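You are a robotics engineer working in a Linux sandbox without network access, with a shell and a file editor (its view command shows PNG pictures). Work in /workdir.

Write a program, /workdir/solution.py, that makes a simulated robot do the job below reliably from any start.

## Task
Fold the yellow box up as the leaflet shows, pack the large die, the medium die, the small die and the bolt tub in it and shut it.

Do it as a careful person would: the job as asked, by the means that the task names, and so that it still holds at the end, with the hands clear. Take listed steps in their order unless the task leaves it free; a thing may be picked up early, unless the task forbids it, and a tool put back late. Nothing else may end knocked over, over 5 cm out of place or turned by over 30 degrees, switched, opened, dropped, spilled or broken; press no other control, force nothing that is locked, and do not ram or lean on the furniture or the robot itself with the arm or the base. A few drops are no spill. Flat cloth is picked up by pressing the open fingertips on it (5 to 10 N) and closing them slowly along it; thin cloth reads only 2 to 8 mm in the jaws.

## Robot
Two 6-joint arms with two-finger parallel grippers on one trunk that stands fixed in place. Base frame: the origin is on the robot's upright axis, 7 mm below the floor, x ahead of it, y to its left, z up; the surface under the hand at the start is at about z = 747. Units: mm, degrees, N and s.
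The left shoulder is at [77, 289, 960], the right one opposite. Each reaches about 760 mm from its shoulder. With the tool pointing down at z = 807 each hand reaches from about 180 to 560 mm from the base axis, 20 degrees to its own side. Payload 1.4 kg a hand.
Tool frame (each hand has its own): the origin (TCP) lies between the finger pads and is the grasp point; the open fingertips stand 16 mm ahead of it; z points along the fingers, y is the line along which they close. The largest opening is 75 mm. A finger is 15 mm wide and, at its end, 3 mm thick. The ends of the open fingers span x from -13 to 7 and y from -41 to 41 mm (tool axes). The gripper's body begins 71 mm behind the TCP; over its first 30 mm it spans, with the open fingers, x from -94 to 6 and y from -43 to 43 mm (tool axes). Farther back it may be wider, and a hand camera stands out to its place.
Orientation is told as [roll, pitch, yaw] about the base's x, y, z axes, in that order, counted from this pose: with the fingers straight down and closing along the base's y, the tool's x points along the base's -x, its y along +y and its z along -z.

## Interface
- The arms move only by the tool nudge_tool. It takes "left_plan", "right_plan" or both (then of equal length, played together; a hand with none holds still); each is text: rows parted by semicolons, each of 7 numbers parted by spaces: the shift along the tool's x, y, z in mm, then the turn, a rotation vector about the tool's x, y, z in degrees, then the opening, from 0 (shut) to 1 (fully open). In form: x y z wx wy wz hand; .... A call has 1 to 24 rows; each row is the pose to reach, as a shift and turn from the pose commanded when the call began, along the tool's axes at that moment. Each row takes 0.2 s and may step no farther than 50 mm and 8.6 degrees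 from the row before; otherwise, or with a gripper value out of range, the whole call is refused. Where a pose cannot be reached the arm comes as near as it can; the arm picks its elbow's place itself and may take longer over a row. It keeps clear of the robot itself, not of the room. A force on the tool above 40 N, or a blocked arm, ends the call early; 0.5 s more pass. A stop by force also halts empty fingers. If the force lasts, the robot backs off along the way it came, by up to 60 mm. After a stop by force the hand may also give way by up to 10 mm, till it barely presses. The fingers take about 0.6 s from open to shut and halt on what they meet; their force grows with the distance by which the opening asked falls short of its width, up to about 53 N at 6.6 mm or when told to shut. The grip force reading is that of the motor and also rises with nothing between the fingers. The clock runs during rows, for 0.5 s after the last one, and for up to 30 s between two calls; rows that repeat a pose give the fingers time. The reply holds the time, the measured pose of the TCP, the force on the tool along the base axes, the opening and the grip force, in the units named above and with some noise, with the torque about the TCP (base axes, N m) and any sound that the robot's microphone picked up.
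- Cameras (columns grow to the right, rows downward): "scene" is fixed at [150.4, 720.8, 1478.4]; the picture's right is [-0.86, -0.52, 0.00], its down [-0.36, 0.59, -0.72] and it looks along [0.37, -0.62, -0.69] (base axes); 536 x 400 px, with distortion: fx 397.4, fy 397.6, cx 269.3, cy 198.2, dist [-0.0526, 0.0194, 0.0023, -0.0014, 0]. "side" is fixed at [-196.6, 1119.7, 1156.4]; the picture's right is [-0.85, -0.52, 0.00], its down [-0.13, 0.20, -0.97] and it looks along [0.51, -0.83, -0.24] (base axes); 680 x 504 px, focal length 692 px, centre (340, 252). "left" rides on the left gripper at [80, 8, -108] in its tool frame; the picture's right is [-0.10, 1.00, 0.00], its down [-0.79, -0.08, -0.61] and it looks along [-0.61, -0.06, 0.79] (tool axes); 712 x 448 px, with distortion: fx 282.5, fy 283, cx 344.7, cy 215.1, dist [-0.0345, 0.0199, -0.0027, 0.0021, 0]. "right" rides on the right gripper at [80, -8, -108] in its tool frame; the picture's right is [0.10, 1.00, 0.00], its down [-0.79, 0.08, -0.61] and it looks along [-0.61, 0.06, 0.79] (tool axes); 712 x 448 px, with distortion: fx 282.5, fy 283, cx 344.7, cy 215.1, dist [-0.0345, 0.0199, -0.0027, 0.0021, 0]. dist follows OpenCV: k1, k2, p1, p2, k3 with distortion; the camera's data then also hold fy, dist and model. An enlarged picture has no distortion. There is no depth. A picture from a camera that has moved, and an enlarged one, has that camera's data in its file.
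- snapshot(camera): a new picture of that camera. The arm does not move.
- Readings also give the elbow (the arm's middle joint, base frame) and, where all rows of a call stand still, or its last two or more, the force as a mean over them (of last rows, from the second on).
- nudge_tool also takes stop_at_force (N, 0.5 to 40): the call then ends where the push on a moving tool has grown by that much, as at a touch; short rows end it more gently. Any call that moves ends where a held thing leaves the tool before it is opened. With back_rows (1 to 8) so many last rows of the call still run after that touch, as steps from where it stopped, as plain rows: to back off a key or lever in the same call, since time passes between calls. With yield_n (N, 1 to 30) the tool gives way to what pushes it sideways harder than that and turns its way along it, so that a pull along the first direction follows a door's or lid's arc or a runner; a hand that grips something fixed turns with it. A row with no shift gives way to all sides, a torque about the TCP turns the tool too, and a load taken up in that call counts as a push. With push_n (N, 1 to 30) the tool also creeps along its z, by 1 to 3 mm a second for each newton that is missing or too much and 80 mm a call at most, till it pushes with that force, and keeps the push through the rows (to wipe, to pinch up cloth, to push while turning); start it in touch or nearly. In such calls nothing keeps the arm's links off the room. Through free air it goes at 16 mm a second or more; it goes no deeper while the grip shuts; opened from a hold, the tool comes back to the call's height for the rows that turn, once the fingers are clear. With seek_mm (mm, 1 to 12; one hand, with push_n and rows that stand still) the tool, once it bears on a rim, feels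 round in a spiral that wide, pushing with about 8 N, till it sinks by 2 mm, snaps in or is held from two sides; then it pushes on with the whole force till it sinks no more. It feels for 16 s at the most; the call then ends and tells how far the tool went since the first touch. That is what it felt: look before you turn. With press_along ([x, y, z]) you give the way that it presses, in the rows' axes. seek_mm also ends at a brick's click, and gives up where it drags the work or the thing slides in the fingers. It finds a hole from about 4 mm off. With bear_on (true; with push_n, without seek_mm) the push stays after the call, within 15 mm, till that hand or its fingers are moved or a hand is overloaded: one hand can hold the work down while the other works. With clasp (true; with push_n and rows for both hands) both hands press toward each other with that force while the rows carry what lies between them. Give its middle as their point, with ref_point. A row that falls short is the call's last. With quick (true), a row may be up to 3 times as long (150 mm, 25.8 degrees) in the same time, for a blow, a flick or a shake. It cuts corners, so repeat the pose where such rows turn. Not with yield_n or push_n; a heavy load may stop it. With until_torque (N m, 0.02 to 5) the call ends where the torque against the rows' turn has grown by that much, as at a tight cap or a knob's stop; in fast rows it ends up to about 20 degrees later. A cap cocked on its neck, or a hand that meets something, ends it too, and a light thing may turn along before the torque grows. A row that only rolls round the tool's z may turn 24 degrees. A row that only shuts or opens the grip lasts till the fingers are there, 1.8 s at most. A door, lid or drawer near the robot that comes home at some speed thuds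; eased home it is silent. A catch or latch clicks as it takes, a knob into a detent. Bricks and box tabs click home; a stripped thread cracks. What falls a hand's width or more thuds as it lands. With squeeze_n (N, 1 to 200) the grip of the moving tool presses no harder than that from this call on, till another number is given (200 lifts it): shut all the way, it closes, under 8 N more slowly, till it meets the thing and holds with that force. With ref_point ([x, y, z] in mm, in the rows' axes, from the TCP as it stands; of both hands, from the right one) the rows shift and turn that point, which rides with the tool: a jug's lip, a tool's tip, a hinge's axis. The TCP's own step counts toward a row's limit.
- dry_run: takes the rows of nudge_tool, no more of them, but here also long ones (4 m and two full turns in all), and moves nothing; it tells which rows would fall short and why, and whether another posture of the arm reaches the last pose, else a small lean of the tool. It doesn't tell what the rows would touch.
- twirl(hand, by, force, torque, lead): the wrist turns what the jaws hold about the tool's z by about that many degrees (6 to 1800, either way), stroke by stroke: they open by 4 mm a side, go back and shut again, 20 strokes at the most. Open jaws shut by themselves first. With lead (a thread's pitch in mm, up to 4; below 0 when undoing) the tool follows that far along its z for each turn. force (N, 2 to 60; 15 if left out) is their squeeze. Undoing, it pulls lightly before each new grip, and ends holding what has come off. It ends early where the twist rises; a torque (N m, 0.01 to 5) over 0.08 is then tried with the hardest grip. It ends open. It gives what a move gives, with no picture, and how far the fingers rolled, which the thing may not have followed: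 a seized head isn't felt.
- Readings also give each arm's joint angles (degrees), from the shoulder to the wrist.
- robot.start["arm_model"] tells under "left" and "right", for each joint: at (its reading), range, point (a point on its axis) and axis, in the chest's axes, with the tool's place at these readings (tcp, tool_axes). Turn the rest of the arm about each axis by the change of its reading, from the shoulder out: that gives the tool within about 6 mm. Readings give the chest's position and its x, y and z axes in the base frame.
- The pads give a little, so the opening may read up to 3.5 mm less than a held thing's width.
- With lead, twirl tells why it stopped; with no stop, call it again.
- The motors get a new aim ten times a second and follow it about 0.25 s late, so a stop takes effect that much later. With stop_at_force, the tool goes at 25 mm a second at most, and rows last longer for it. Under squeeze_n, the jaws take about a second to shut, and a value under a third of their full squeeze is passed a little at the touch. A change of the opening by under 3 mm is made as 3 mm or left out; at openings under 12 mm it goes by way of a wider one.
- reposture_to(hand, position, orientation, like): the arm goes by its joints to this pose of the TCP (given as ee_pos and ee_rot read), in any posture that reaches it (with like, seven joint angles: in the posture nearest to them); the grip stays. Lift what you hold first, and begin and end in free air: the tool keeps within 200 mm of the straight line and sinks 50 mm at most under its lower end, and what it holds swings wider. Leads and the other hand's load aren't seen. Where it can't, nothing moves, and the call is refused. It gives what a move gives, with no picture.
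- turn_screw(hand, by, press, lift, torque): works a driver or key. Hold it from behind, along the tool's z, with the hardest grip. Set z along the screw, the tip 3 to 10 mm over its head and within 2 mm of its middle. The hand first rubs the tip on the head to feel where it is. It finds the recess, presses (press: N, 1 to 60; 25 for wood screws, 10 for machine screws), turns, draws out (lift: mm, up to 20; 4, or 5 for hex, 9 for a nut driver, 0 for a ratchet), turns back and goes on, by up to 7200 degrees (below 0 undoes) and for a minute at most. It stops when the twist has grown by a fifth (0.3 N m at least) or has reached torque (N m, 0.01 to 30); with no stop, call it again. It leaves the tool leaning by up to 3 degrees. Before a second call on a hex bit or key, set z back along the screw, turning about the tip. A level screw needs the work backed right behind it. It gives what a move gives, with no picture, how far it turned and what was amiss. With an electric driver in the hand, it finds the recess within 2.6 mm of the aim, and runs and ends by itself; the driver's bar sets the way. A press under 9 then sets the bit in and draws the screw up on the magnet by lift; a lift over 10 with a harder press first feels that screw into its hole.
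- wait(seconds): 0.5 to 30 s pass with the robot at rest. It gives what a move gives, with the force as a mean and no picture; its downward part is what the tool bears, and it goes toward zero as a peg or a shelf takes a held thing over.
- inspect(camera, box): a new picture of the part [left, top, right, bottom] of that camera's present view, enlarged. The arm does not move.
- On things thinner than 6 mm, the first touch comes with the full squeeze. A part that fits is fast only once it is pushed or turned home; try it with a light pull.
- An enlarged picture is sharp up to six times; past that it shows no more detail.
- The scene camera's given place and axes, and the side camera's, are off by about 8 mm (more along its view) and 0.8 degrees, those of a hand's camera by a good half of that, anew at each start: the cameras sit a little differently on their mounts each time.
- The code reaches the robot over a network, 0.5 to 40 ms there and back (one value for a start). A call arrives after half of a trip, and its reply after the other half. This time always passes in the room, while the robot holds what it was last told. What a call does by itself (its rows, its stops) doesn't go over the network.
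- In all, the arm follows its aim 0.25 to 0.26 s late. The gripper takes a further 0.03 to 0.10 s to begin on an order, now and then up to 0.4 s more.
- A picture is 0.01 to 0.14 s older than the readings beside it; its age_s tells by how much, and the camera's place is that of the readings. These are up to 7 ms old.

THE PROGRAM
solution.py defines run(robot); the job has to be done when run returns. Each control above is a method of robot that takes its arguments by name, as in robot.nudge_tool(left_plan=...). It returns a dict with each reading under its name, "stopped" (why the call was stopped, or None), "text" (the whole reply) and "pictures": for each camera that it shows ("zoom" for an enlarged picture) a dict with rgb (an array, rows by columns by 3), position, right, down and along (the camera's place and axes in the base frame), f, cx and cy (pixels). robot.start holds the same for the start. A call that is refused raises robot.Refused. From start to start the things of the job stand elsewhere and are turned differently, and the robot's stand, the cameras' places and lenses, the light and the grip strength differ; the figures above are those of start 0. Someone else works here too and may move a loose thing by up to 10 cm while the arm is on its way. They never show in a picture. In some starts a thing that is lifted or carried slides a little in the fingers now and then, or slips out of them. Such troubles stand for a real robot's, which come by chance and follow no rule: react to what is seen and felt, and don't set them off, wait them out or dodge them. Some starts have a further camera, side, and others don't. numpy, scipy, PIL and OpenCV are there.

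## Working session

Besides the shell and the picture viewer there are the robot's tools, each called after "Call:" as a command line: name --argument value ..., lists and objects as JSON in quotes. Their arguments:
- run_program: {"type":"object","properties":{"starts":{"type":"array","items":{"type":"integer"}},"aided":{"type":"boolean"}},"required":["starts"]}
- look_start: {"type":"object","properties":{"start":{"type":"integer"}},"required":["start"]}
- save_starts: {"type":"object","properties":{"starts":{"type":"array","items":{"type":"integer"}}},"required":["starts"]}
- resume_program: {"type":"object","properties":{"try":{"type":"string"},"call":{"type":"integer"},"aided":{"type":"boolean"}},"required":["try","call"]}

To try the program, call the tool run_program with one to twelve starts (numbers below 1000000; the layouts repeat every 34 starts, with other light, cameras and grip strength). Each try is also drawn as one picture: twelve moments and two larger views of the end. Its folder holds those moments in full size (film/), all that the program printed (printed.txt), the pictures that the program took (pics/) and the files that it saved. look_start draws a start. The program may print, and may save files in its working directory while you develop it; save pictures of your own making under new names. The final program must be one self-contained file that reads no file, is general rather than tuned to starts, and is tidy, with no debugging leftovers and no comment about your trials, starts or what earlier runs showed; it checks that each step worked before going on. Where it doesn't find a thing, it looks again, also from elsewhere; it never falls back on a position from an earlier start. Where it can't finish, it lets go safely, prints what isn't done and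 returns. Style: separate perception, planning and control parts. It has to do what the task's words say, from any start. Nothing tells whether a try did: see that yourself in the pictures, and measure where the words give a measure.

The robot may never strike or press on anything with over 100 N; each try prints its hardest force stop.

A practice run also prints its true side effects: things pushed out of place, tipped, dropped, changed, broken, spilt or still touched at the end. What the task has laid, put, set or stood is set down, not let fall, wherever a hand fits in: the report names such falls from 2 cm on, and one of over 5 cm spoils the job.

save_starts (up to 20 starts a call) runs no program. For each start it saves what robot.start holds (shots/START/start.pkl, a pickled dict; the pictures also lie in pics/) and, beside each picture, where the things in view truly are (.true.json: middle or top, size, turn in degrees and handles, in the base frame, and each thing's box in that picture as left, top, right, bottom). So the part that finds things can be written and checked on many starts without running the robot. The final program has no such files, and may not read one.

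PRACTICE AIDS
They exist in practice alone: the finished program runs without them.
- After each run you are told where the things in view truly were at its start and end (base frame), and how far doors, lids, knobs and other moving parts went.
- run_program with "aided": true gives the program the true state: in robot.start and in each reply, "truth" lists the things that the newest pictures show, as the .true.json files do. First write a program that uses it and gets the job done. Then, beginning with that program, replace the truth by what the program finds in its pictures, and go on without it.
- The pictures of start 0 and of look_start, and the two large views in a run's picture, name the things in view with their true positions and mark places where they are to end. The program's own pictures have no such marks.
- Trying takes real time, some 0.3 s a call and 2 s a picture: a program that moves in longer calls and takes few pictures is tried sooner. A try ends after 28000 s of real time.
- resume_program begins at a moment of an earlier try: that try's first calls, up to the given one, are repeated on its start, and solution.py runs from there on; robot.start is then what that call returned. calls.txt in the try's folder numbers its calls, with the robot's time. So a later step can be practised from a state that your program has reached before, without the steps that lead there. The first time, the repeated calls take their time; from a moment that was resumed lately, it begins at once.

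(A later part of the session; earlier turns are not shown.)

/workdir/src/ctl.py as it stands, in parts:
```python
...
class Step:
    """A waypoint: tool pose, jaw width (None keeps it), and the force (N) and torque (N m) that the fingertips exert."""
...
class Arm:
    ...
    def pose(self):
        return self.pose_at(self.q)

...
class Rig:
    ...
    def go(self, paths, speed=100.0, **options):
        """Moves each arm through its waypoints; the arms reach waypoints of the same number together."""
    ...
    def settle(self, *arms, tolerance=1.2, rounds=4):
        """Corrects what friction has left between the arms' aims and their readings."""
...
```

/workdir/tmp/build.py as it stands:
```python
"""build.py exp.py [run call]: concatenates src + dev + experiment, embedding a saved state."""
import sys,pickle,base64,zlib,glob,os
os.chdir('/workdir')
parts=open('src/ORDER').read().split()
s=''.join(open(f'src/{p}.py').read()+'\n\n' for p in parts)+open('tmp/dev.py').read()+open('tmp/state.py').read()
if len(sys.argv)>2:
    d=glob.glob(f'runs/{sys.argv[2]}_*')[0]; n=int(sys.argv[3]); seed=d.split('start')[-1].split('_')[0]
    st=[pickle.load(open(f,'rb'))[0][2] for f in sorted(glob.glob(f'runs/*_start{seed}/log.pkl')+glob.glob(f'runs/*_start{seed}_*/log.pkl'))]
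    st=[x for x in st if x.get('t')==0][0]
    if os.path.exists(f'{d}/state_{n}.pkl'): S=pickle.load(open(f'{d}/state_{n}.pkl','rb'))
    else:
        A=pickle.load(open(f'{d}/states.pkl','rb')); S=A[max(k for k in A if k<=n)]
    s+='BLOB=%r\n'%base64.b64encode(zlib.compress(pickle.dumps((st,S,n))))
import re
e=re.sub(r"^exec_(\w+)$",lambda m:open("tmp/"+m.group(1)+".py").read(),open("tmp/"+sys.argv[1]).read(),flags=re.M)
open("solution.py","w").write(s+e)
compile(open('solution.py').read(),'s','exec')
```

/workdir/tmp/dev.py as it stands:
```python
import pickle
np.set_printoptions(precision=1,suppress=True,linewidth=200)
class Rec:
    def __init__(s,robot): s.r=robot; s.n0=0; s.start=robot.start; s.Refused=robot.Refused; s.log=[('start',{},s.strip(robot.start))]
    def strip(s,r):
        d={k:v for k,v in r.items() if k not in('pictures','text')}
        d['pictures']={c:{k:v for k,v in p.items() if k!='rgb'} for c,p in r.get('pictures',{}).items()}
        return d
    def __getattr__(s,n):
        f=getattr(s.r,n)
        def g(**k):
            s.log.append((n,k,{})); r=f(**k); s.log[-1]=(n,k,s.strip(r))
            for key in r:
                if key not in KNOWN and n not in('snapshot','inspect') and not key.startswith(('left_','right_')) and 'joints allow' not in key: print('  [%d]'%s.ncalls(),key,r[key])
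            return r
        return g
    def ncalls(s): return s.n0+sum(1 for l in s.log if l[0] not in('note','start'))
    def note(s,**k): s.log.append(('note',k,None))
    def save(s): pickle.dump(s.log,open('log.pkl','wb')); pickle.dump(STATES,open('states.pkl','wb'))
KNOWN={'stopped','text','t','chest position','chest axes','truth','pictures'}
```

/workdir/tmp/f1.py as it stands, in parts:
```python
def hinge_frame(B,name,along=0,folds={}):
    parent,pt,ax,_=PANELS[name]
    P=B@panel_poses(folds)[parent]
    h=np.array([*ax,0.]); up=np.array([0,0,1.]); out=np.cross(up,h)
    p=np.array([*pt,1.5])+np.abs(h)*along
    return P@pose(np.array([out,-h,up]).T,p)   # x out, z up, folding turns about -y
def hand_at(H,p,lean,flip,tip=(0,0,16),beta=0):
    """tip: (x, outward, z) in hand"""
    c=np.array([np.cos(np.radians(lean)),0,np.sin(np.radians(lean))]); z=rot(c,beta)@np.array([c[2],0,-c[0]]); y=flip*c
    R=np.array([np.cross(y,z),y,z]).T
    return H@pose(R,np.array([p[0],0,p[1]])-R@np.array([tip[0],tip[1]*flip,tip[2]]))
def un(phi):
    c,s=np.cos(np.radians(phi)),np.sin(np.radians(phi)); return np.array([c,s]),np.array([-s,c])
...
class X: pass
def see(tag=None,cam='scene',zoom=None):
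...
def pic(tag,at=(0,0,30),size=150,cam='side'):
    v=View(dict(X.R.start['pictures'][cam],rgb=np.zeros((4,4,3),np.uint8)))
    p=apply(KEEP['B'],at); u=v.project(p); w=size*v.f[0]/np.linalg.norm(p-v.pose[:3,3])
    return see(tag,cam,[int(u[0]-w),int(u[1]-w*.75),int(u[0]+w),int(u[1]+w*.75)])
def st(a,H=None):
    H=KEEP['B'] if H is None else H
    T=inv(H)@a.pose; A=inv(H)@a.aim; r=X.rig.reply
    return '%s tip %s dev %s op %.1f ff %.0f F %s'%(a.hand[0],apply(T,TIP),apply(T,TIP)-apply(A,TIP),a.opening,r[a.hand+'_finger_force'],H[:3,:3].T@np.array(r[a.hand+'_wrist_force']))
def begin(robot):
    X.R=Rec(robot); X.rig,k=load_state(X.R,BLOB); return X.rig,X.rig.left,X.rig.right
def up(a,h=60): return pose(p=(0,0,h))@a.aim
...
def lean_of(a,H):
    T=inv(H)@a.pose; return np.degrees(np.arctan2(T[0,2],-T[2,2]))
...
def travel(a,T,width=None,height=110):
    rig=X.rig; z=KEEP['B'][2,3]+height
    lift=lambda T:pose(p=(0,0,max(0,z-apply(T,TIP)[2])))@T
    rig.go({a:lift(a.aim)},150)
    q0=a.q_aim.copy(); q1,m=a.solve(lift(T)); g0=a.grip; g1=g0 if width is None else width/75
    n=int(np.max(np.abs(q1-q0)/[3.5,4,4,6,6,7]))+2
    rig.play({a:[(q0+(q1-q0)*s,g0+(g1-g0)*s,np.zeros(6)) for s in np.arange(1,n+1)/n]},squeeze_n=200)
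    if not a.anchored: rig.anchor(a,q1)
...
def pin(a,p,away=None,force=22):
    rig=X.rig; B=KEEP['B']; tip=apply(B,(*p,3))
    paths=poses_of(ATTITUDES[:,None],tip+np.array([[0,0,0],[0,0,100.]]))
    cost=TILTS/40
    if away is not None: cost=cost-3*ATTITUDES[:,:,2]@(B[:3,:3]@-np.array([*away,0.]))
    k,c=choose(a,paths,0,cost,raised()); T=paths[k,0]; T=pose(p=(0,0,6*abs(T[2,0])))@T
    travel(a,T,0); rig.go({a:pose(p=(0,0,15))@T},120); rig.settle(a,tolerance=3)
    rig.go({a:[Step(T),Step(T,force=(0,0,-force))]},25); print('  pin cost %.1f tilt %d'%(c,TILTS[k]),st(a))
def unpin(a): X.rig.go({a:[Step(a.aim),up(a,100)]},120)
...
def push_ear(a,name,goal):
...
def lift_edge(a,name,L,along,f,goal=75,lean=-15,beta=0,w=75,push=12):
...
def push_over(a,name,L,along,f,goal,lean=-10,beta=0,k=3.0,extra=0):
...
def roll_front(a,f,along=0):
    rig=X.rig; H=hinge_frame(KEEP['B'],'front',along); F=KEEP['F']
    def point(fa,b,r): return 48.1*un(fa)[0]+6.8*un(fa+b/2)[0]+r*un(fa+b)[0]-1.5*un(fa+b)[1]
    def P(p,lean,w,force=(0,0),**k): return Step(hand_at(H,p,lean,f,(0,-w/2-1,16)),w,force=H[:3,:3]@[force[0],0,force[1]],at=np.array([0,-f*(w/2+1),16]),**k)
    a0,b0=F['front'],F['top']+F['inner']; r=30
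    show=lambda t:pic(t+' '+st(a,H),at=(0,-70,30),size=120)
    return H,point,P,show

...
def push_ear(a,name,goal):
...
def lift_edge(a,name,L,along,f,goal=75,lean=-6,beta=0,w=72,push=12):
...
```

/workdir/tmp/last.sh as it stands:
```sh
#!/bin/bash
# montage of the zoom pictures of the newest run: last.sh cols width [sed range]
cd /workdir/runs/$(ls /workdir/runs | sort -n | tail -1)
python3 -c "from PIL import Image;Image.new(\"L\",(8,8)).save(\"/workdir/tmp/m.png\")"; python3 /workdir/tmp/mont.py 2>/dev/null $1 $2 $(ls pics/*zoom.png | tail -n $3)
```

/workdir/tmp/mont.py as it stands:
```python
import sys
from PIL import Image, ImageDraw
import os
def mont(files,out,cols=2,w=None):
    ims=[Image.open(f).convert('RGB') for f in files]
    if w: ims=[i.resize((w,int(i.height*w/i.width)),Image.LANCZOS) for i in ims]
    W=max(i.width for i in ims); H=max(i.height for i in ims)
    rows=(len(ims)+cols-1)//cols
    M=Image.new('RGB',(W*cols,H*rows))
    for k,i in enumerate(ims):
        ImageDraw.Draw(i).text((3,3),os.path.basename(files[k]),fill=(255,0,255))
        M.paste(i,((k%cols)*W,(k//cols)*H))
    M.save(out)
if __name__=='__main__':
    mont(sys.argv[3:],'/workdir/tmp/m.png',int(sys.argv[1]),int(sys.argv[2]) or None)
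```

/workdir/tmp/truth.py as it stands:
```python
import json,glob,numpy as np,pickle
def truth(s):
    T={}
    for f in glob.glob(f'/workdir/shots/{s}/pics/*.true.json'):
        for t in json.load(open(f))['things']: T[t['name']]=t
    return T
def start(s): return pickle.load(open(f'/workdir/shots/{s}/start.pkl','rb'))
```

```bash
cd /workdir && for f in e3 e14 e15 e16; do echo "## $f"; cat tmp/$f.py; done; cat tmp/lib.py tmp/logh.py; ls runs/072_start10 runs/072_start10/pics | head -40
```

```text
## e3
def run(robot):
    R=Rec(robot)
    try:
        rig=Rig(R); L,Rr=rig.arms
        v=View(robot.start['pictures']['scene']); B,sc=search_blank(v,741)
        B=B@pose(p=(0,0,-3))
        for a in rig.arms: rig.anchor(a)
        S=[]
        def sight(a):
            v=rig.look(a); cam,n,H=fit_camera_to_blank(v,inv(B)@v.pose)
            if n>150: S.append((a,a.q.copy(),cam))
        for a,views in ((L,[(-40,0,90,0,10,0),(-60,30,70,-40,0,15),(20,20,80,-70,0,0),(30,-20,70,-70,-15,-15),(-60,-40,70,30,0,-15),(-50,0,130,0,-20,0)]),
                        (Rr,[(-60,-30,70,40,0,15),(-40,-40,70,0,-5,5),(0,-60,70,70,-10,0),(30,-60,70,70,-15,-15),(-60,-60,70,-10,0,15),(-50,-40,130,0,-20,0)])):
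            for k,(x,y,z,yaw,p,r) in enumerate(views):
                try: rig.go({a:tip_pose(B,(x,y,z),rot('z',yaw)@rot('y',p)@rot('x',r))},160)
                except Unreachable as e: print(e); continue
                if k==0: calibrate_mount(rig,a)
                sight(a)
                B,res=calibrate_arms(S,B)
            rig.go({a:tip_pose(B,(-30,220 if a is L else -200,150),np.eye(3))},160)
        print(len(res),np.abs(res*[1.5,1.5,1.5,.35,.35,.35]).max(0)); print(B[:3,3],yaw_of(B),L.offset,Rr.offset)
        T=tr(R)
        dump_state(rig,B=B,M=B@inv(true_box(T)))
    finally: R.save()
## e14
exec_f1
def run(robot):
    rig,L,Rr=begin(robot)
    try:
        B,F=see('start'); LS=48.2
        push_over(L,'near_side',LS,45,-1,160,extra=4)
        push_over(L,'far_side',LS,30,1,160,lean=0,extra=4)
        travel(L,L.aim); pic('end')
    finally: X.R.save()
## e15
exec_f1
def run(robot):
    rig,L,Rr=begin(robot)
    try:
        B,F=see('start'); LS=48.2
        push_ear(L,'near_back_ear',165); push_ear(L,'far_back_ear',165)
        unpin(Rr); travel(Rr,pose(p=(0,-100,0))@Rr.aim)
        pin(L,(0,50),away=(0,1))
        push_ear(Rr,'near_front_ear',165); push_ear(Rr,'far_front_ear',165)
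        lift_edge(Rr,'top',53.1,0,-1,goal=80)
        pic('end',size=200)
    finally: X.R.save()
## e16
exec_f1
def run(robot):
    rig,L,a=begin(robot)
    try:
        B,F=see('start'); f=-1
        H,point,P,show=roll_front(a,f,-8)
        C=lambda w,z=10,lean=0,x=-3.4,**k:Step(hand_at(H,(x,z),lean,f),w,**k)
        zoom=lambda:(pic(None,(-55,-63,5),25,'scene'),print(a.opening,rig.reply['right_finger_force'],[KEEP['F'][n] for n in('front','top','inner')]))
        zoom()
        for w in (7,10,13,16,22):
            rig.go({a:[C(w,10)]*3},30); zoom()
        print(X.T['inner wall'])
    finally: X.R.save()
import json,pickle,glob,os,sys
from PIL import Image
for _f in open('/workdir/src/ORDER').read().split():
    if os.path.exists(f'/workdir/src/{_f}.py'): exec(open(f'/workdir/src/{_f}.py').read())
sys.path.insert(0,'/workdir/tmp')
from truth import truth,start
from mont import mont
np.set_printoptions(precision=1,suppress=True,linewidth=200)
def loadpic(f):
    d=json.load(open(f[:-4]+'.json')); d['rgb']=np.array(Image.open(f).convert('RGB')); return d
def loadview(f): return View(loadpic(f))
def save(a,f='/workdir/tmp/m.png'): Image.fromarray(a).save(f)
exec(open('/workdir/tmp/state.py').read())
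class Fake:
    def __init__(s,st): s.start=st
def offline(run,n):
    d=glob.glob(f'/workdir/runs/{run}_*')[0]; seed=int(d.split('start')[-1].split('_')[0])
    rig=Rig(Fake(start(seed%34))); arms,k=pickle.load(open(f'{d}/state_{n}.pkl','rb'))
    for a,dd in zip(rig.arms,arms): dd.pop('chain'); a.__dict__.update(dd)
    return rig,k
def clr(rig,TL,TR,ol=75,orr=0):
    ql,ml=rig.left.solve(TL); qr,mr=rig.right.solve(TR)
    return round(clearance(arm_balls(rig.left,ql,ol),arm_balls(rig.right,qr,orr))),round(ml),round(mr)
def offline(run,n):
    d=glob.glob(f'/workdir/runs/{run}_*')[0]; seed=int(d.split('start')[-1].split('_')[0])
    rig=Rig(Fake(start(seed%34)))
    if os.path.exists(f'{d}/state_{n}.pkl'): arms,k=pickle.load(open(f'{d}/state_{n}.pkl','rb'))
    else:
        A=pickle.load(open(f'{d}/states.pkl','rb')); arms,k=A[max(j for j in A if j<=n)]
    for a,dd in zip(rig.arms,arms): dd.pop('chain'); a.__dict__.update(dd)
    return rig,k
exec(open('/workdir/tmp/f1.py').read())
"""logh.py run hinge along lo hi [arm]: both fingertips in the hinge frame for each call"""
from lib import *
run,name,along,lo,hi=sys.argv[1],sys.argv[2],*map(float,sys.argv[3:6]); hand=int(sys.argv[6]) if len(sys.argv)>6 else 0
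d=glob.glob(f'/workdir/runs/{run}_*')[0]
S=pickle.load(open(d+'/states.pkl','rb')); log=[l for l in pickle.load(open(d+'/log.pkl','rb')) if l[0] not in('note','start')]
seed=int(d.split('start')[-1].split('_')[0]); rig=Rig(Fake(start(seed%34)))
n0=min(S)-1-[l[0] for l in log].index('nudge_tool')
for n in sorted(S):
    if not lo<=n<=hi: continue
    arms,k=S[n]; H=hinge_frame(k['B'],name,along); r=log[n-n0-1][2]; a=rig.arms[hand]; dd=dict(arms[hand]); dd.pop('chain'); a.__dict__.update(dd)
    T=inv(H)@a.pose; A=inv(H)@a.aim; f=np.sign(T[0,1])
    lean=lambda T:np.degrees(np.arctan2(T[0,2],-T[2,2]))
    print(n,'t%.1f'%r['t'],'in',apply(T,(-3,-f*a.opening/2,16))[::2],'out',apply(T,(-3,f*a.opening/2,16))[::2],'lean %.1f aim %.1f pitch %.1f'%(lean(T),lean(A),np.degrees(T[1,2])),'op %.1f ff %.0f'%(a.opening,r[a.hand+'_finger_force']),H[:3,:3].T@np.array(r[a.hand+'_wrist_force']))
runs/072_start10:
calls.txt
film
film.png
log.pkl
pics
printed.txt
solution.py
states.pkl

runs/072_start10/pics:
276_scene.json
276_scene.png
277_zoom.json
277_zoom.png
279_zoom.json
279_zoom.png
281_zoom.json
281_zoom.png
283_zoom.json
283_zoom.png
285_zoom.json
285_zoom.png
287_zoom.json
287_zoom.png
```

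View /workdir/start0/pics/000_scene.png

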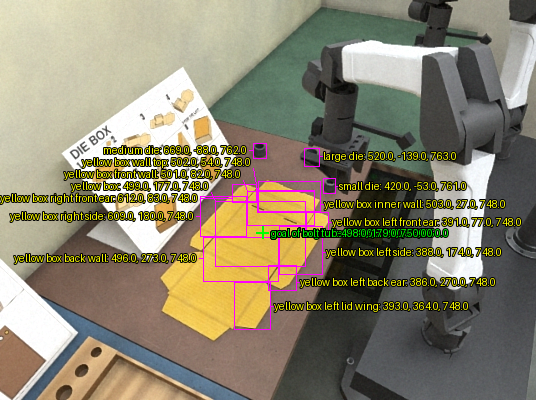

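View /workdir/tmp/leaf.png

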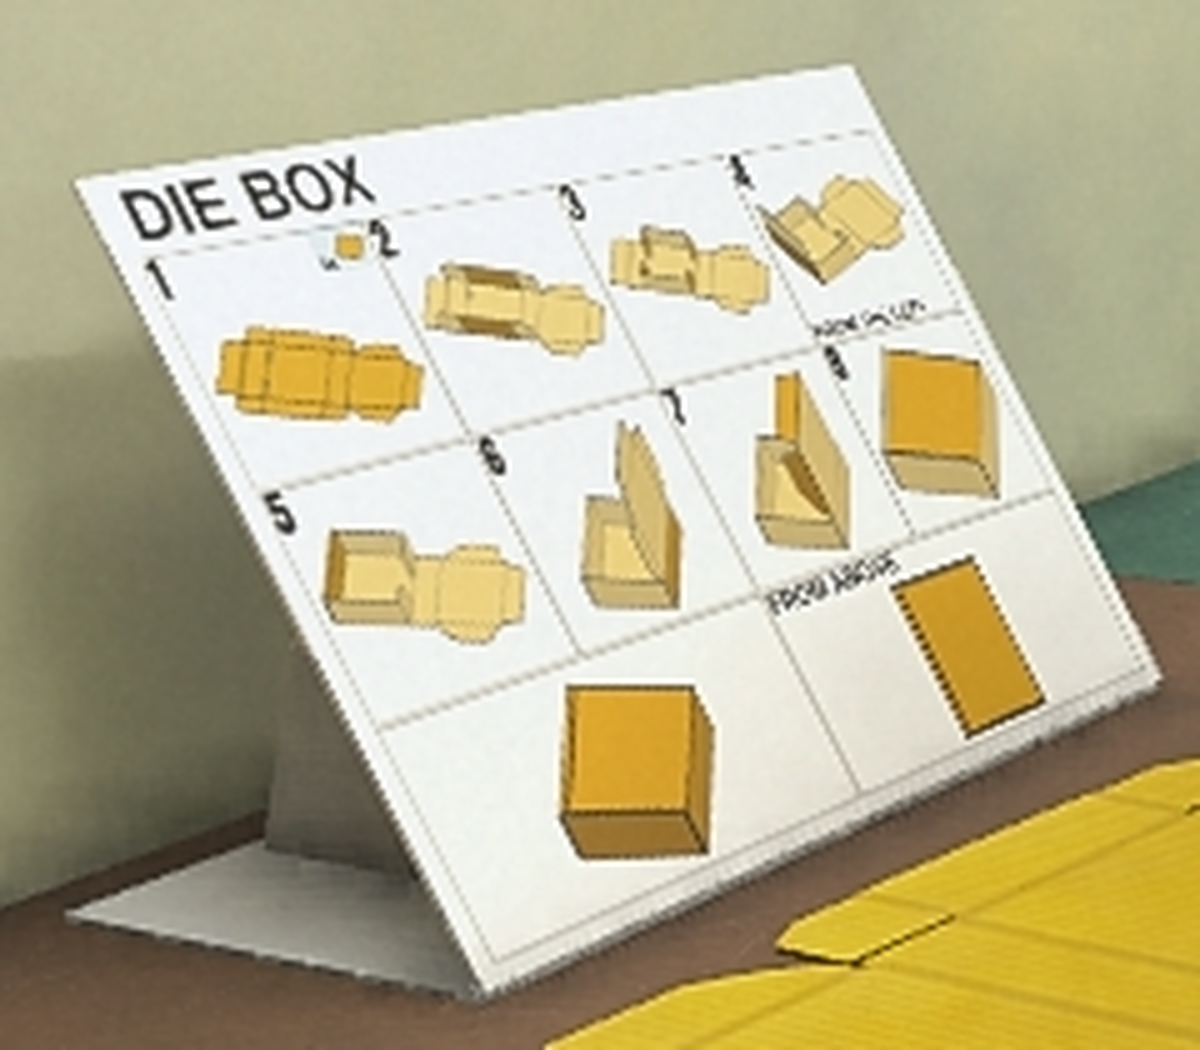

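```bash
cd /workdir && cat runs/072_start10/printed.txt | tail -20; tail -5 runs/072_start10/calls.txt | cut -c1-200; python3 -c "
import json
d=json.load(open('shots/10/pics/000_scene.true.json'))
for t in (d if isinstance(d,list) else d.get('things',d)): print(t)
"
```

```text
start #228 box 388 101 yaw 12.0 tilt 0 inner=110 top=70 front=90 nfe=90 nbe=4 ns=90 fs=90 fbe=76 ffe=90
8.5 56.4 [90.0, 69.8, 110.4]
8.9 14.4 [90.0, 69.8, 110.2]
10.4 2.9 [89.8, 69.6, 108.6]
13.3 0.0 [89.8, 69.6, 108.6]
16.6 0.0 [89.8, 69.6, 108.5]
21.8 1.4 [89.1, 68.7, 101.6]
{'name': 'yellow box inner wall', 'centre': [410.0, 46.0, 760.0], 'handles': [[409.0, 49.0, 745.0]], 'moves': 'turns', 'axis': [-0.98, -0.22, 0.0], 'pivot': [411.0, 42.0, 783.0], 'now': 101.6, 'shut_open': [90.0, 0.0]}
235 356.7 s inspect
236 358.1 s nudge_tool
237 358.1 s inspect
238 359.6 s nudge_tool
239 359.7 s inspect
{'name': 'yellow box', 'centre': [433.0, 79.0, 733.0], 'size': [173.0, 143.0, 3.0], 'yaw': 8.0, 'tilt': 0, 'foot_top_z': [731.0, 734.0], 'box': [234, 216, 313, 257]}
{'name': 'large die', 'centre': [606.0, -165.0, 748.0], 'size': [46.0, 46.0, 33.0], 'yaw': -45.0, 'tilt': 0, 'foot_top_z': [731.0, 764.0], 'box': [242, 167, 258, 183]}
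{'name': 'yellow box inside', 'top': [433.0, 81.0, 734.0], 'size': [146.0, 106.0], 'yaw': 8.0}
{'name': 'medium die', 'centre': [403.0, -212.0, 746.0], 'size': [39.0, 39.0, 30.0], 'yaw': 47.0, 'tilt': 0, 'foot_top_z': [731.0, 761.0], 'box': [312, 173, 326, 187]}
{'name': 'small die', 'centre': [490.0, -215.0, 745.0], 'size': [34.0, 34.0, 28.0], 'yaw': 85.0, 'tilt': 0, 'foot_top_z': [731.0, 759.0], 'box': [286, 168, 297, 182]}
{'name': 'bolt tub', 'centre': [366.0, -135.0, 747.0], 'size': [40.0, 40.0, 31.0], 'yaw': 47.0, 'tilt': 0, 'foot_top_z': [731.0, 762.0], 'box': [317, 187, 332, 203]}
{'name': 'yellow box left side', 'centre': [324.0, 64.0, 733.0], 'moves': 'turns', 'axis': [-0.14, 0.99, 0.0], 'pivot': [348.0, 68.0, 733.0], 'now': 0.0, 'shut_open': [90.0, 0.0], 'box': [304, 225, 332, 260]}
{'name': 'yellow box left front ear', 'centre': [337.0, -32.0, 733.0], 'handles': [[350.0, -53.0, 733.0]], 'moves': 'turns', 'axis': [-0.99, -0.14, 0.0], 'pivot': [332.0, -3.0, 733.0], 'now': -0.0, 'shut_open': [90.0, 0.0], 'box': [314, 212, 332, 226]}
{'name': 'yellow box left back ear', 'centre': [311.0, 159.0, 733.0], 'handles': [[318.0, 180.0, 733.0]], 'moves': 'turns', 'axis': [0.99, 0.14, 0.0], 'pivot': [314.0, 132.0, 733.0], 'now': 0.0, 'shut_open': [90.0, 0.0], 'box': [301, 256, 323, 273]}
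{'name': 'yellow box front wall', 'centre': [446.0, -15.0, 733.0], 'moves': 'turns', 'axis': [-0.99, -0.14, 0.0], 'pivot': [443.0, 9.0, 733.0], 'now': -0.0, 'shut_open': [90.0, 0.0], 'box': [249, 206, 317, 224]}
{'name': 'yellow box wall top', 'centre': [450.0, -43.0, 733.0], 'moves': 'turns', 'axis': [-0.99, -0.14, 0.0], 'pivot': [450.0, -39.0, 733.0], 'now': -0.0, 'shut_open': [90.0, 0.0], 'box': [255, 205, 315, 214]}
{'name': 'yellow box back wall', 'centre': [420.0, 174.0, 733.0], 'moves': 'turns', 'axis': [0.99, 0.14, 0.0], 'pivot': [424.0, 150.0, 733.0], 'now': -0.0, 'shut_open': [90.0, 0.0], 'box': [228, 246, 303, 270]}
{'name': 'yellow box inner wall', 'centre': [454.0, -69.0, 733.0], 'handles': [[456.0, -85.0, 733.0]], 'moves': 'turns', 'axis': [-0.99, -0.14, 0.0], 'pivot': [451.0, -46.0, 733.0], 'now': 0.0, 'shut_open': [90.0, 0.0], 'box': [256, 197, 317, 212]}
{'name': 'yellow box left lid wing', 'centre': [309.0, 253.0, 733.0], 'handles': [[293.0, 263.0, 733.0]], 'moves': 'turns', 'axis': [-0.14, 0.99, 0.0], 'pivot': [327.0, 253.0, 733.0], 'now': 0.0, 'shut_open': [90.0, 0.0], 'box': [288, 271, 312, 307]}
{'name': 'yellow box lid', 'centre': [408.0, 264.0, 733.0], 'moves': 'turns', 'axis': [0.99, 0.14, 0.0], 'pivot': [417.0, 198.0, 733.0], 'now': -0.0, 'shut_open': [90.0, 0.0], 'box': [211, 259, 298, 310]}
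{'name': 'yellow box right side', 'centre': [543.0, 94.0, 733.0], 'moves': 'turns', 'axis': [0.14, -0.99, 0.0], 'pivot': [519.0, 91.0, 733.0], 'now': 0.0, 'shut_open': [90.0, 0.0], 'box': [215, 214, 249, 246]}
```

```bash
cd /workdir && cat > tmp/e16.py <<'EOF'
exec_f1
def run(robot):
    rig,L,a=begin(robot)
    try:
        B,F=see('start'); f=-1
        H,point,P,show=roll_front(a,f,-8)
        def C(w,phi=90,d=10,**k):
            u,n=un(phi); return Step(hand_at(H,d*u+3.4*n,phi-90,f),w,**k)
        def zoom(t):
            pic(None,(-55,-63,25),60,'scene'); print(t,a.opening,rig.reply['right_finger_force'],'lean %.0f'%lean_of(a,H),[KEEP['F'][n] for n in('front','top','inner','near_side','far_side','near_front_ear','far_front_ear')])
        rig.go({a:[C(0,70)]*2},30); zoom('out'); print(rig.reply['text'])
        for w in (9,11,13):
            rig.go({a:[C(w,70)]*3},30); zoom(w)
        rig.go({a:[C(0,70)]*4},30); zoom('shut')
        for phi in (80,88,94,100):
            rig.go({a:[C(0,phi)]*2},30); zoom(phi)
        print(rig.reply['text'][-300:])
        for w in (9,13,30):
            rig.go({a:[C(w,90)]*3},30); zoom(w)
        X.R.wait(seconds=10); zoom('wait')
    finally: X.R.save()
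EOF
python3 tmp/build.py e16.py 067 227
```

```text
(no output)
```

Call:
resume_program --try "072_start10" --call 227 --aided true

```text
start 10: the program ran to its end; ended at 390 s after 27 calls; force stops 0; side effects: die box is still touched; picture: runs/073_start10/film.png
truly, at the start (base frame, mm): yellow box middle [433.0, 79.0, 733.0], turned 8.0 degrees; large die middle [606.0, -165.0, 748.0], turned -45.0 degrees; yellow box inside top [433.0, 81.0, 734.0], turned 8.0 degrees; medium die middle [403.0, -212.0, 746.0], turned 47.0 degrees; small die middle [490.0, -215.0, 745.0], turned 85.0 degrees; bolt tub middle [366.0, -135.0, 747.0], turned 47.0 degrees; yellow box left side middle [324.0, 64.0, 733.0], turned to 0.0 degrees (shut 90.0, open 0.0); yellow box left front ear middle [337.0, -32.0, 733.0], turned to -0.0 degrees (shut 90.0, open 0.0); yellow box left back ear middle [311.0, 159.0, 733.0], turned to 0.0 degrees (shut 90.0, open 0.0); yellow box front wall middle [446.0, -15.0, 733.0], turned to -0.0 degrees (shut 90.0, open 0.0); yellow box wall top middle [450.0, -43.0, 733.0], turned to -0.0 degrees (shut 90.0, open 0.0); yellow box back wall middle [420.0, 174.0, 733.0], turned to -0.0 degrees (shut 90.0, open 0.0); yellow box inner wall middle [454.0, -69.0, 733.0], turned to 0.0 degrees (shut 90.0, open 0.0); yellow box left lid wing middle [309.0, 253.0, 733.0], turned to 0.0 degrees (shut 90.0, open 0.0); yellow box lid middle [408.0, 264.0, 733.0], turned to -0.0 degrees (shut 90.0, open 0.0); yellow box right side middle [543.0, 94.0, 733.0], turned to 0.0 degrees (shut 90.0, open 0.0)
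truly, at the end (base frame, mm): yellow box middle [398.0, 104.0, 733.0], turned 13.0 degrees; large die middle [606.0, -165.0, 748.0], turned -45.0 degrees; yellow box inside top [397.0, 106.0, 734.0], turned 13.0 degrees; medium die middle [403.0, -212.0, 746.0], turned 47.0 degrees; small die middle [490.0, -215.0, 745.0], turned 85.0 degrees; bolt tub middle [366.0, -136.0, 747.0], turned 45.0 degrees; yellow box front wall middle [413.0, 34.0, 757.0], turned to 89.7 degrees (shut 90.0, open 0.0); yellow box inner wall middle [412.0, 41.0, 759.0], turned to 105.3 degrees (shut 90.0, open 0.0); yellow box wall top middle [413.0, 38.0, 782.0], turned to 73.5 degrees (shut 90.0, open 0.0); yellow box back wall middle [377.0, 198.0, 733.0], turned to 0.0 degrees (shut 90.0, open 0.0); yellow box left front ear middle [357.0, 25.0, 757.0], turned to 89.6 degrees (shut 90.0, open 0.0); yellow box right back ear middle [440.0, 190.0, 757.0], turned to 76.4 degrees (shut 90.0, open 0.0); yellow box left back ear middle [294.0, 179.0, 757.0], turned to 4.2 degrees (shut 90.0, open 0.0); yellow box left side middle [313.0, 85.0, 757.0], turned to 89.4 degrees (shut 90.0, open 0.0); yellow box right side middle [482.0, 123.0, 757.0], turned to 89.2 degrees (shut 90.0, open 0.0); yellow box lid middle [357.0, 286.0, 733.0], turned to -0.0 degrees (shut 90.0, open 0.0)
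truly, parts that move: yellow box left side turns from 90 (shut) to 0 (open) degrees: 0 at the start, 0 to 90.2 on the way, 89.4 at the end; yellow box left front ear turns from 90 (shut) to 0 (open) degrees: -0 at the start, -0 to 90 on the way, 89.6 at the end; yellow box left back ear turns from 90 (shut) to 0 (open) degrees: 0 at the start, 0 to 4.2 on the way, 4.2 at the end; yellow box front wall turns from 90 (shut) to 0 (open) degrees: -0 at the start, -0 to 90.6 on the way, 89.7 at the end; yellow box wall top turns from 90 (shut) to 0 (open) degrees: -0 at the start, -0 to 74.8 on the way, 73.5 at the end; yellow box back wall turns from 90 (shut) to 0 (open) degrees: -0 at the start, -0.1 to 2.4 on the way, 0 at the end; yellow box inner wall turns from 90 (shut) to 0 (open) degrees: 0 at the start, 0 to 111.5 on the way, 105.3 at the end; yellow box left lid wing turns from 90 (shut) to 0 (open) degrees: 0 at the start, 0 to 0 on the way, 0 at the end
start #228 box 388 101 yaw 12.0 tilt 0 inner=110 top=70 front=90 nfe=90 nbe=4 ns=90 fs=90 fbe=76 ffe=90
out 16.3 56.1 lean -14 [89.4, 60.1, 111.3, 90.2, 89.9, 89.6, 89.5]
t: 356.0
left_ee_pos: [381.7, 162.5, 745.9]
left_ee_rot: [-14.6, -39.6, -67.1]
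left_wrist_force: [0.7, 1.9, 25.1]
left_torque: [-0.03, 0.06, 0.06]
left_opening: 0.0
left_finger_force: 39.0
left_joint angles: [9.8, 36.2, 0.0, 120.9, 13.7, 49.0, -59.1]
left_elbow: [233.0, 269.9, 1173.1]
right_ee_pos: [396.6, 45.1, 759.2]
right_ee_rot: [18.5, -5.3, 14.1]
right_wrist_force: [3.0, 13.6, 0.5]
right_torque: [-2.69, -0.61, -0.3]
right_opening: 16.3
right_finger_force: 56.1
right_joint angles: [38.5, 56.8, 0.0, 73.2, 37.4, 75.4, 25.2]
right_elbow: [248.0, -150.0, 1103.9]
right joints allow a turn about the tool's z of: [90.0, -140.0]
chest position: [-0.3, 0.2, 960.0]
chest axes: [[1.0, 0.0, 0.0004], [0.0, 1.0, -0.0002], [-0.0004, 0.0002, 1.0]]
9 16.6 56.1 lean -14 [89.4, 59.9, 111.4, 90.2, 89.9, 89.6, 89.5]
11 17.4 38.4 lean -15 [89.4, 58.9, 111.4, 90.2, 89.9, 89.6, 89.5]
13 17.8 35.8 lean -16 [89.4, 58.3, 111.5, 90.2, 89.9, 89.6, 89.5]
shut 17.8 56.0 lean -16 [89.3, 58.6, 111.4, 90.2, 89.9, 89.6, 89.5]
80 10.7 37.5 lean -7 [89.7, 69.7, 108.8, 90.2, 89.9, 89.6, 89.5]
88 8.5 55.7 lean -0 [90.0, 73.4, 106.9, 90.2, 89.9, 89.6, 89.5]
94 8.5 56.0 lean 4 [90.4, 74.8, 105.5, 90.2, 89.9, 89.9, 89.5]
100 10.7 56.0 lean 10 [90.6, 74.7, 105.6, 89.7, 89.4, 90.0, 89.5]
right_finger_force: 56.0
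right_joint angles: [44.8, 79.5, 0.0, 24.5, 76.6, 96.1, 31.7]
right_elbow: [258.0, -103.0, 1007.9]
right joints allow a turn about the tool's z of: [80.0, -10.0]
chest position: [-0.4, -0.3, 960.0]
chest axes: [[1.0, 0.0, 0.0005], [0.0, 1.0, 0.0003], [-0.0005, -0.0003, 1.0]]
9 8.5 55.9 lean 1 [90.3, 72.6, 107.7, 89.6, 89.2, 89.8, 89.5]
13 13.3 0.0 lean 0 [89.7, 72.8, 105.9, 89.5, 89.2, 89.6, 89.5]
30 30.3 0.1 lean 0 [89.7, 73.0, 105.8, 89.5, 89.2, 89.6, 89.5]
wait 30.3 0.1 lean 0 [89.7, 73.5, 105.3, 89.4, 89.2, 89.6, 89.5]
```

```bash
cd /workdir && tail -3 runs/073_start10/calls.txt; cat > tmp/e16.py <<'EOF'
exec_f1
def run(robot):
    rig,L,a=begin(robot)
    try:
        B,F=see('start'); f=-1
        H,point,P,show=roll_front(a,f,-8)
        def zoom(t):
            pic(None,(0,-63,35),70,'scene'); print(t,st(a,H),[KEEP['F'][n] for n in('front','top','inner','near_side','far_side')])
        rig.go({a:up(a,70)})
        C=lambda z,fz=0,x=-6:Step(hand_at(H,(x,z),0,f),0,force=(0,0,-fz))
        rig.go({a:[C(70),C(60)]},40); rig.settle(a); zoom('above')
        for fz in (5,12,20,30):
            rig.go({a:[C(52,fz)]},20); zoom(fz)
        rig.go({a:[C(52),C(70)]},40); zoom('off')
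        X.R.wait(seconds=10); zoom('wait')
    finally: X.R.save()
EOF
python3 tmp/build.py e16.py 073 254
```

```text
252 379.1 s inspect
253 389.7 s wait
254 389.7 s inspect
```

Call:
resume_program --try "073_start10" --call 254 --aided true

```text
start 10: the program ran to its end; ended at 416 s after 20 calls; force stops 0; side effects: die box is still touched; picture: runs/074_start10/film.png
truly, at the start (base frame, mm): yellow box middle [433.0, 79.0, 733.0], turned 8.0 degrees; large die middle [606.0, -165.0, 748.0], turned -45.0 degrees; yellow box inside top [433.0, 81.0, 734.0], turned 8.0 degrees; medium die middle [403.0, -212.0, 746.0], turned 47.0 degrees; small die middle [490.0, -215.0, 745.0], turned 85.0 degrees; bolt tub middle [366.0, -135.0, 747.0], turned 47.0 degrees; yellow box left side middle [324.0, 64.0, 733.0], turned to 0.0 degrees (shut 90.0, open 0.0); yellow box left front ear middle [337.0, -32.0, 733.0], turned to -0.0 degrees (shut 90.0, open 0.0); yellow box left back ear middle [311.0, 159.0, 733.0], turned to 0.0 degrees (shut 90.0, open 0.0); yellow box front wall middle [446.0, -15.0, 733.0], turned to -0.0 degrees (shut 90.0, open 0.0); yellow box wall top middle [450.0, -43.0, 733.0], turned to -0.0 degrees (shut 90.0, open 0.0); yellow box back wall middle [420.0, 174.0, 733.0], turned to -0.0 degrees (shut 90.0, open 0.0); yellow box inner wall middle [454.0, -69.0, 733.0], turned to 0.0 degrees (shut 90.0, open 0.0); yellow box left lid wing middle [309.0, 253.0, 733.0], turned to 0.0 degrees (shut 90.0, open 0.0); yellow box lid middle [408.0, 264.0, 733.0], turned to -0.0 degrees (shut 90.0, open 0.0); yellow box right side middle [543.0, 94.0, 733.0], turned to 0.0 degrees (shut 90.0, open 0.0)
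truly, at the end (base frame, mm): yellow box middle [398.0, 104.0, 733.0], turned 13.0 degrees; large die middle [606.0, -165.0, 748.0], turned -45.0 degrees; yellow box inside top [397.0, 106.0, 734.0], turned 13.0 degrees; medium die middle [403.0, -212.0, 746.0], turned 47.0 degrees; small die middle [490.0, -215.0, 745.0], turned 85.0 degrees; bolt tub middle [366.0, -136.0, 747.0], turned 45.0 degrees; yellow box wall top middle [413.0, 37.0, 781.0], turned to 89.3 degrees (shut 90.0, open 0.0); yellow box back wall middle [377.0, 198.0, 733.0], turned to 0.0 degrees (shut 90.0, open 0.0); yellow box inner wall middle [412.0, 41.0, 757.0], turned to 89.9 degrees (shut 90.0, open 0.0); yellow box front wall middle [413.0, 34.0, 757.0], turned to 89.4 degrees (shut 90.0, open 0.0); yellow box right back ear middle [440.0, 190.0, 757.0], turned to 76.4 degrees (shut 90.0, open 0.0); yellow box left front ear middle [357.0, 25.0, 757.0], turned to 89.6 degrees (shut 90.0, open 0.0); yellow box left back ear middle [294.0, 178.0, 757.0], turned to 4.2 degrees (shut 90.0, open 0.0); yellow box right side middle [482.0, 123.0, 757.0], turned to 89.2 degrees (shut 90.0, open 0.0); yellow box left side middle [313.0, 85.0, 757.0], turned to 89.4 degrees (shut 90.0, open 0.0); yellow box lid middle [357.0, 286.0, 733.0], turned to -0.0 degrees (shut 90.0, open 0.0)
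truly, parts that move: yellow box left side turns from 90 (shut) to 0 (open) degrees: 0 at the start, 0 to 90.2 on the way, 89.4 at the end; yellow box left front ear turns from 90 (shut) to 0 (open) degrees: -0 at the start, -0 to 90 on the way, 89.6 at the end; yellow box left back ear turns from 90 (shut) to 0 (open) degrees: 0 at the start, 0 to 4.2 on the way, 4.2 at the end; yellow box front wall turns from 90 (shut) to 0 (open) degrees: -0 at the start, -0 to 90.6 on the way, 89.4 at the end; yellow box wall top turns from 90 (shut) to 0 (open) degrees: -0 at the start, -0 to 89.3 on the way, 89.3 at the end; yellow box back wall turns from 90 (shut) to 0 (open) degrees: -0 at the start, -0.1 to 2.4 on the way, 0 at the end; yellow box inner wall turns from 90 (shut) to 0 (open) degrees: 0 at the start, 0 to 111.5 on the way, 89.9 at the end; yellow box left lid wing turns from 90 (shut) to 0 (open) degrees: 0 at the start, 0 to 0 on the way, 0 at the end
start #255 box 389 99 yaw 12.2 tilt 0 inner=105 top=74 front=90 nfe=90 nbe=4 ns=89 fs=89 fbe=76 ffe=90
above r tip [-5.8 -1.7 59.9] dev [ 0.2 -1.7 -0.1] op 0.0 ff 43 F [-4.3  7.9  0.2] [89.7, 73.8, 105.1, 89.4, 89.1]
  [263] heard click, click
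5 r tip [-4.4 -4.6 49. ] dev [ 1.6 -4.5 -3. ] op 0.0 ff 43 F [-3.7  4.6  9.9] [89.5, 80.7, 98.3, 89.4, 89.1]
12 r tip [-3.8 -4.7 46.8] dev [ 2.2 -4.7 -5.2] op 0.0 ff 44 F [-1.3  0.6 13.4] [89.5, 80.7, 98.3, 89.4, 89.1]
20 r tip [-4.3 -6.  44.3] dev [ 1.7 -6.  -7.7] op 0.0 ff 43 F [ 0.8 -2.5 22.4] [89.4, 82.1, 97.0, 89.4, 89.1]
30 r tip [ -3.1 -10.   36. ] dev [  2.9 -10.  -16. ] op 0.0 ff 43 F [-2.2  1.3 29.7] [89.4, 89.0, 90.1, 89.4, 89.1]
off r tip [-2.8 -2.8 65.8] dev [ 3.2 -2.8 -4.2] op 0.0 ff 43 F [ 0.3  0.  -2.3] [89.4, 89.3, 89.9, 89.4, 89.2]
wait r tip [-2.8 -2.8 65.8] dev [ 3.2 -2.8 -4.2] op 0.0 ff 43 F [ 0.3  0.  -2.3] [89.4, 89.3, 89.9, 89.4, 89.2]
```

```bash
cd /workdir && bash tmp/last.sh 3 500 6
```

```text
(no output)
```

View /workdir/tmp/m.png

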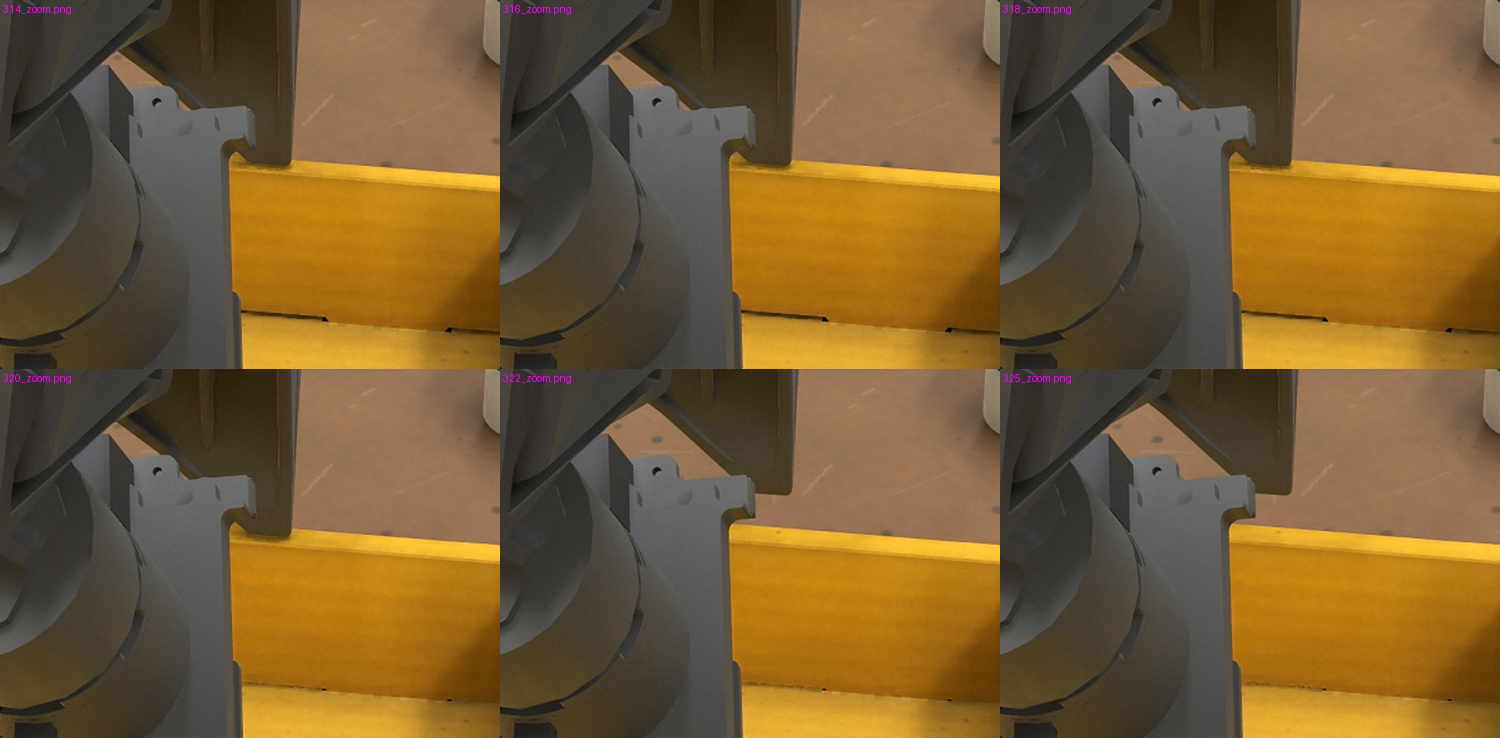

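```bash
cd /workdir
cat > tmp/e17.py <<'EOF'
exec_f1
def run(robot):
    rig,L,a=begin(robot)
    try:
        B,F=see('start'); f=-1
        H=hinge_frame(B,'front',0)
        C=lambda w,z,x=-3.4:Step(hand_at(H,(x,z),0,f),w)
        rig.go({a:[C(30,70),C(30,30),C(0,30),C(0,30),C(0,30)]},60)
        unpin(L)
        rig.go({a:[C(0,30,100)]},60); B,F=see('moved')
        push_ear(L,'near_back_ear',178)
        KEEP['F']['far_back_ear']=55; push_ear(L,'far_back_ear',178)
        travel(L,pose(p=(-50,200,0))@L.aim)
        rig.go({a:[C(30,30,100)]*3+[C(30,90,100)]},60); see('free')
        pin(a,(0,140),away=(0,-1)); pic('pinned',size=250)
        lift_edge(L,'near_wing',40.1,205,-1)
        push_over(L,'near_wing',40.1,205,-1,178,k=2.5,extra=4)
        lift_edge(L,'far_wing',40.1,205,1)
        push_over(L,'far_wing',40.1,205,1,178,lean=0,k=2.5,extra=8)
    finally: X.R.save()
EOF
python3 tmp/build.py e17.py 074 274
```

```text
(no output)
```

Call:
resume_program --try "074_start10" --call 274 --aided true

```text
start 10: the program crashed; ended at 480 s after 35 calls; force stops 1, the hardest at 52 N; side effects: die box lid is still touched; picture: runs/075_start10/film.png
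truly, at the start (base frame, mm): yellow box middle [433.0, 79.0, 733.0], turned 8.0 degrees; large die middle [606.0, -165.0, 748.0], turned -45.0 degrees; yellow box inside top [433.0, 81.0, 734.0], turned 8.0 degrees; medium die middle [403.0, -212.0, 746.0], turned 47.0 degrees; small die middle [490.0, -215.0, 745.0], turned 85.0 degrees; bolt tub middle [366.0, -135.0, 747.0], turned 47.0 degrees; yellow box left side middle [324.0, 64.0, 733.0], turned to 0.0 degrees (shut 90.0, open 0.0); yellow box left front ear middle [337.0, -32.0, 733.0], turned to -0.0 degrees (shut 90.0, open 0.0); yellow box left back ear middle [311.0, 159.0, 733.0], turned to 0.0 degrees (shut 90.0, open 0.0); yellow box front wall middle [446.0, -15.0, 733.0], turned to -0.0 degrees (shut 90.0, open 0.0); yellow box wall top middle [450.0, -43.0, 733.0], turned to -0.0 degrees (shut 90.0, open 0.0); yellow box back wall middle [420.0, 174.0, 733.0], turned to -0.0 degrees (shut 90.0, open 0.0); yellow box inner wall middle [454.0, -69.0, 733.0], turned to 0.0 degrees (shut 90.0, open 0.0); yellow box left lid wing middle [309.0, 253.0, 733.0], turned to 0.0 degrees (shut 90.0, open 0.0); yellow box lid middle [408.0, 264.0, 733.0], turned to -0.0 degrees (shut 90.0, open 0.0); yellow box right side middle [543.0, 94.0, 733.0], turned to 0.0 degrees (shut 90.0, open 0.0)
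truly, at the end (base frame, mm): yellow box middle [425.0, 5.0, 733.0], turned 13.0 degrees; large die middle [606.0, -165.0, 748.0], turned -45.0 degrees; yellow box inside top [425.0, 7.0, 734.0], turned 13.0 degrees; medium die middle [403.0, -212.0, 746.0], turned 47.0 degrees; small die middle [490.0, -215.0, 745.0], turned 85.0 degrees; bolt tub middle [366.0, -136.0, 747.0], turned 45.0 degrees; yellow box back wall middle [403.0, 98.0, 733.0], turned to -0.1 degrees (shut 90.0, open 0.0); yellow box lid middle [382.0, 186.0, 733.0], turned to 0.1 degrees (shut 90.0, open 0.0); yellow box left back ear middle [351.0, 60.0, 757.0], turned to 84.6 degrees (shut 90.0, open 0.0); yellow box right back ear middle [468.0, 85.0, 757.0], turned to 89.5 degrees (shut 90.0, open 0.0); yellow box left lid wing middle [284.0, 166.0, 733.0], turned to 0.4 degrees (shut 90.0, open 0.0); yellow box right lid wing middle [479.0, 212.0, 733.0], turned to 0.3 degrees (shut 90.0, open 0.0); yellow box lid flap middle [363.0, 270.0, 733.0], turned to 0.1 degrees (shut 90.0, open 0.0); yellow box left side middle [341.0, -15.0, 757.0], turned to 89.3 degrees (shut 90.0, open 0.0); yellow box right side middle [510.0, 25.0, 757.0], turned to 89.1 degrees (shut 90.0, open 0.0); yellow box inner wall middle [440.0, -58.0, 757.0], turned to 92.5 degrees (shut 90.0, open 0.0)
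truly, parts that move: yellow box left side turns from 90 (shut) to 0 (open) degrees: 0 at the start, 0 to 89.4 on the way, 89.3 at the end; yellow box left front ear turns from 90 (shut) to 0 (open) degrees: -0 at the start, -0 to 89.6 on the way, 89.6 at the end; yellow box left back ear turns from 90 (shut) to 0 (open) degrees: 0 at the start, 0 to 163.9 on the way, 84.6 at the end; yellow box front wall turns from 90 (shut) to 0 (open) degrees: -0 at the start, -0 to 90 on the way, 89.4 at the end; yellow box wall top turns from 90 (shut) to 0 (open) degrees: -0 at the start, -0 to 89.4 on the way, 86.7 at the end; yellow box back wall turns from 90 (shut) to 0 (open) degrees: -0 at the start, -0.1 to -0 on the way, -0.1 at the end; yellow box inner wall turns from 90 (shut) to 0 (open) degrees: 0 at the start, 0 to 105.3 on the way, 92.5 at the end; yellow box left lid wing turns from 90 (shut) to 0 (open) degrees: 0 at the start, 0 to 0.4 on the way, 0.4 at the end
89 fs=89 fbe=76 ffe=90
  ear cost 7.0 tilt 30 spin 0.0 high [22. 10.  4.  3.  5. 29. 45. 45. 45. 43. 41. 41. 40.]
  pushed l tip [-37.7  27.8  14.9] dev [4.6 0.9 1.8] op 0.0 ff 39 F [ 3.4 -3.2 -1.7] #287 box 416 -0 yaw 12.9 tilt 0 inner=93 top=88 front=90 nfe=90 nbe=164 ns=89 fs=89 fbe=76 ffe=90
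  done #289 box 416 0 yaw 12.9 tilt 0 inner=93 top=88 front=90 nfe=90 nbe=85 ns=89 fs=89 fbe=76 ffe=90
  ear cost 11.2 tilt 30 spin 0.0 high [ 6.  4.  3.  2.  2.  3. 10. 37. 41. 41. 41. 40. 39.]
  pushed l tip [42.4  8.1 13.3] dev [-4.7  4.5  0.3] op 0.0 ff 39 F [-5.7  3.7  3.8] #294 box 416 -0 yaw 12.9 tilt 0 inner=93 top=88 front=90 nfe=90 nbe=85 ns=89 fs=89 fbe=172 ffe=90
  done #296 box 416 -0 yaw 12.9 tilt 0 inner=93 top=88 front=90 nfe=90 nbe=85 ns=89 fs=89 fbe=90 ffe=90
free #300 box 416 -0 yaw 12.9 tilt 0 inner=92 top=87 front=89 nfe=90 nbe=85 ns=89 fs=89 fbe=90 ffe=90
  pin cost -0.9 tilt 40 r tip [-11.1 134.6  -7.2] dev [-11.1  -5.4 -14. ] op 0.0 ff 43 F [-2.1  0.3 25.8]
pinned #306 box 416 0 yaw 12.8 tilt 0 inner=92 top=87 front=89 nfe=90 nbe=85 ns=89 fs=89 fbe=90 ffe=90
  [309] the left forearm leant on something, up to 9 N 
  [309] stops so far 1, the hardest at 52 N
  [309] stopped in row 6 (left hand) the force on the tool passed its limit at 52 N (the readings are from after the stop) (hand on the other arm); the commanded pose is now the measured one
Traceback (most recent call last):
  File "solution.py", line 1026, in run
    lift_edge(L,'near_wing',40.1,205,-1)
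    ~~~~~~~~~^^^^^^^^^^^^^^^^^^^^^^^^^^^
  File "solution.py", line 1005, in lift_edge
    rig.go({a:P(L+8,0,z=9)},100); rig.settle(a,tolerance=2,rounds=2)
    ~~~~~~^^^^^^^^^^^^^^^^^^^^^^
  File "solution.py", line 622, in go
    return self.play(targets, **options)
           ~~~~~~~~~^^^^^^^^^^^^^^^^^^^^
  File "solution.py", line 632, in play
    return self.send(rows, **options)
           ~~~~~~~~~^^^^^^^^^^^^^^^^^
  File "solution.py", line 735, in _send2
    r=_send(self,*a,**k)
  File "solution.py", line 597, in send
    raise Unreachable(stopped + str(short))
<run_path>.Unreachable: stopped in row 6 (left hand): the force on the tool passed its limit at 52 N (the readings are from after the stop) (hand on the other arm); the commanded pose is now the measured one[]
```

```bash
cd /workdir && bash tmp/last.sh 3 500 6
```

```text
(no output)
```

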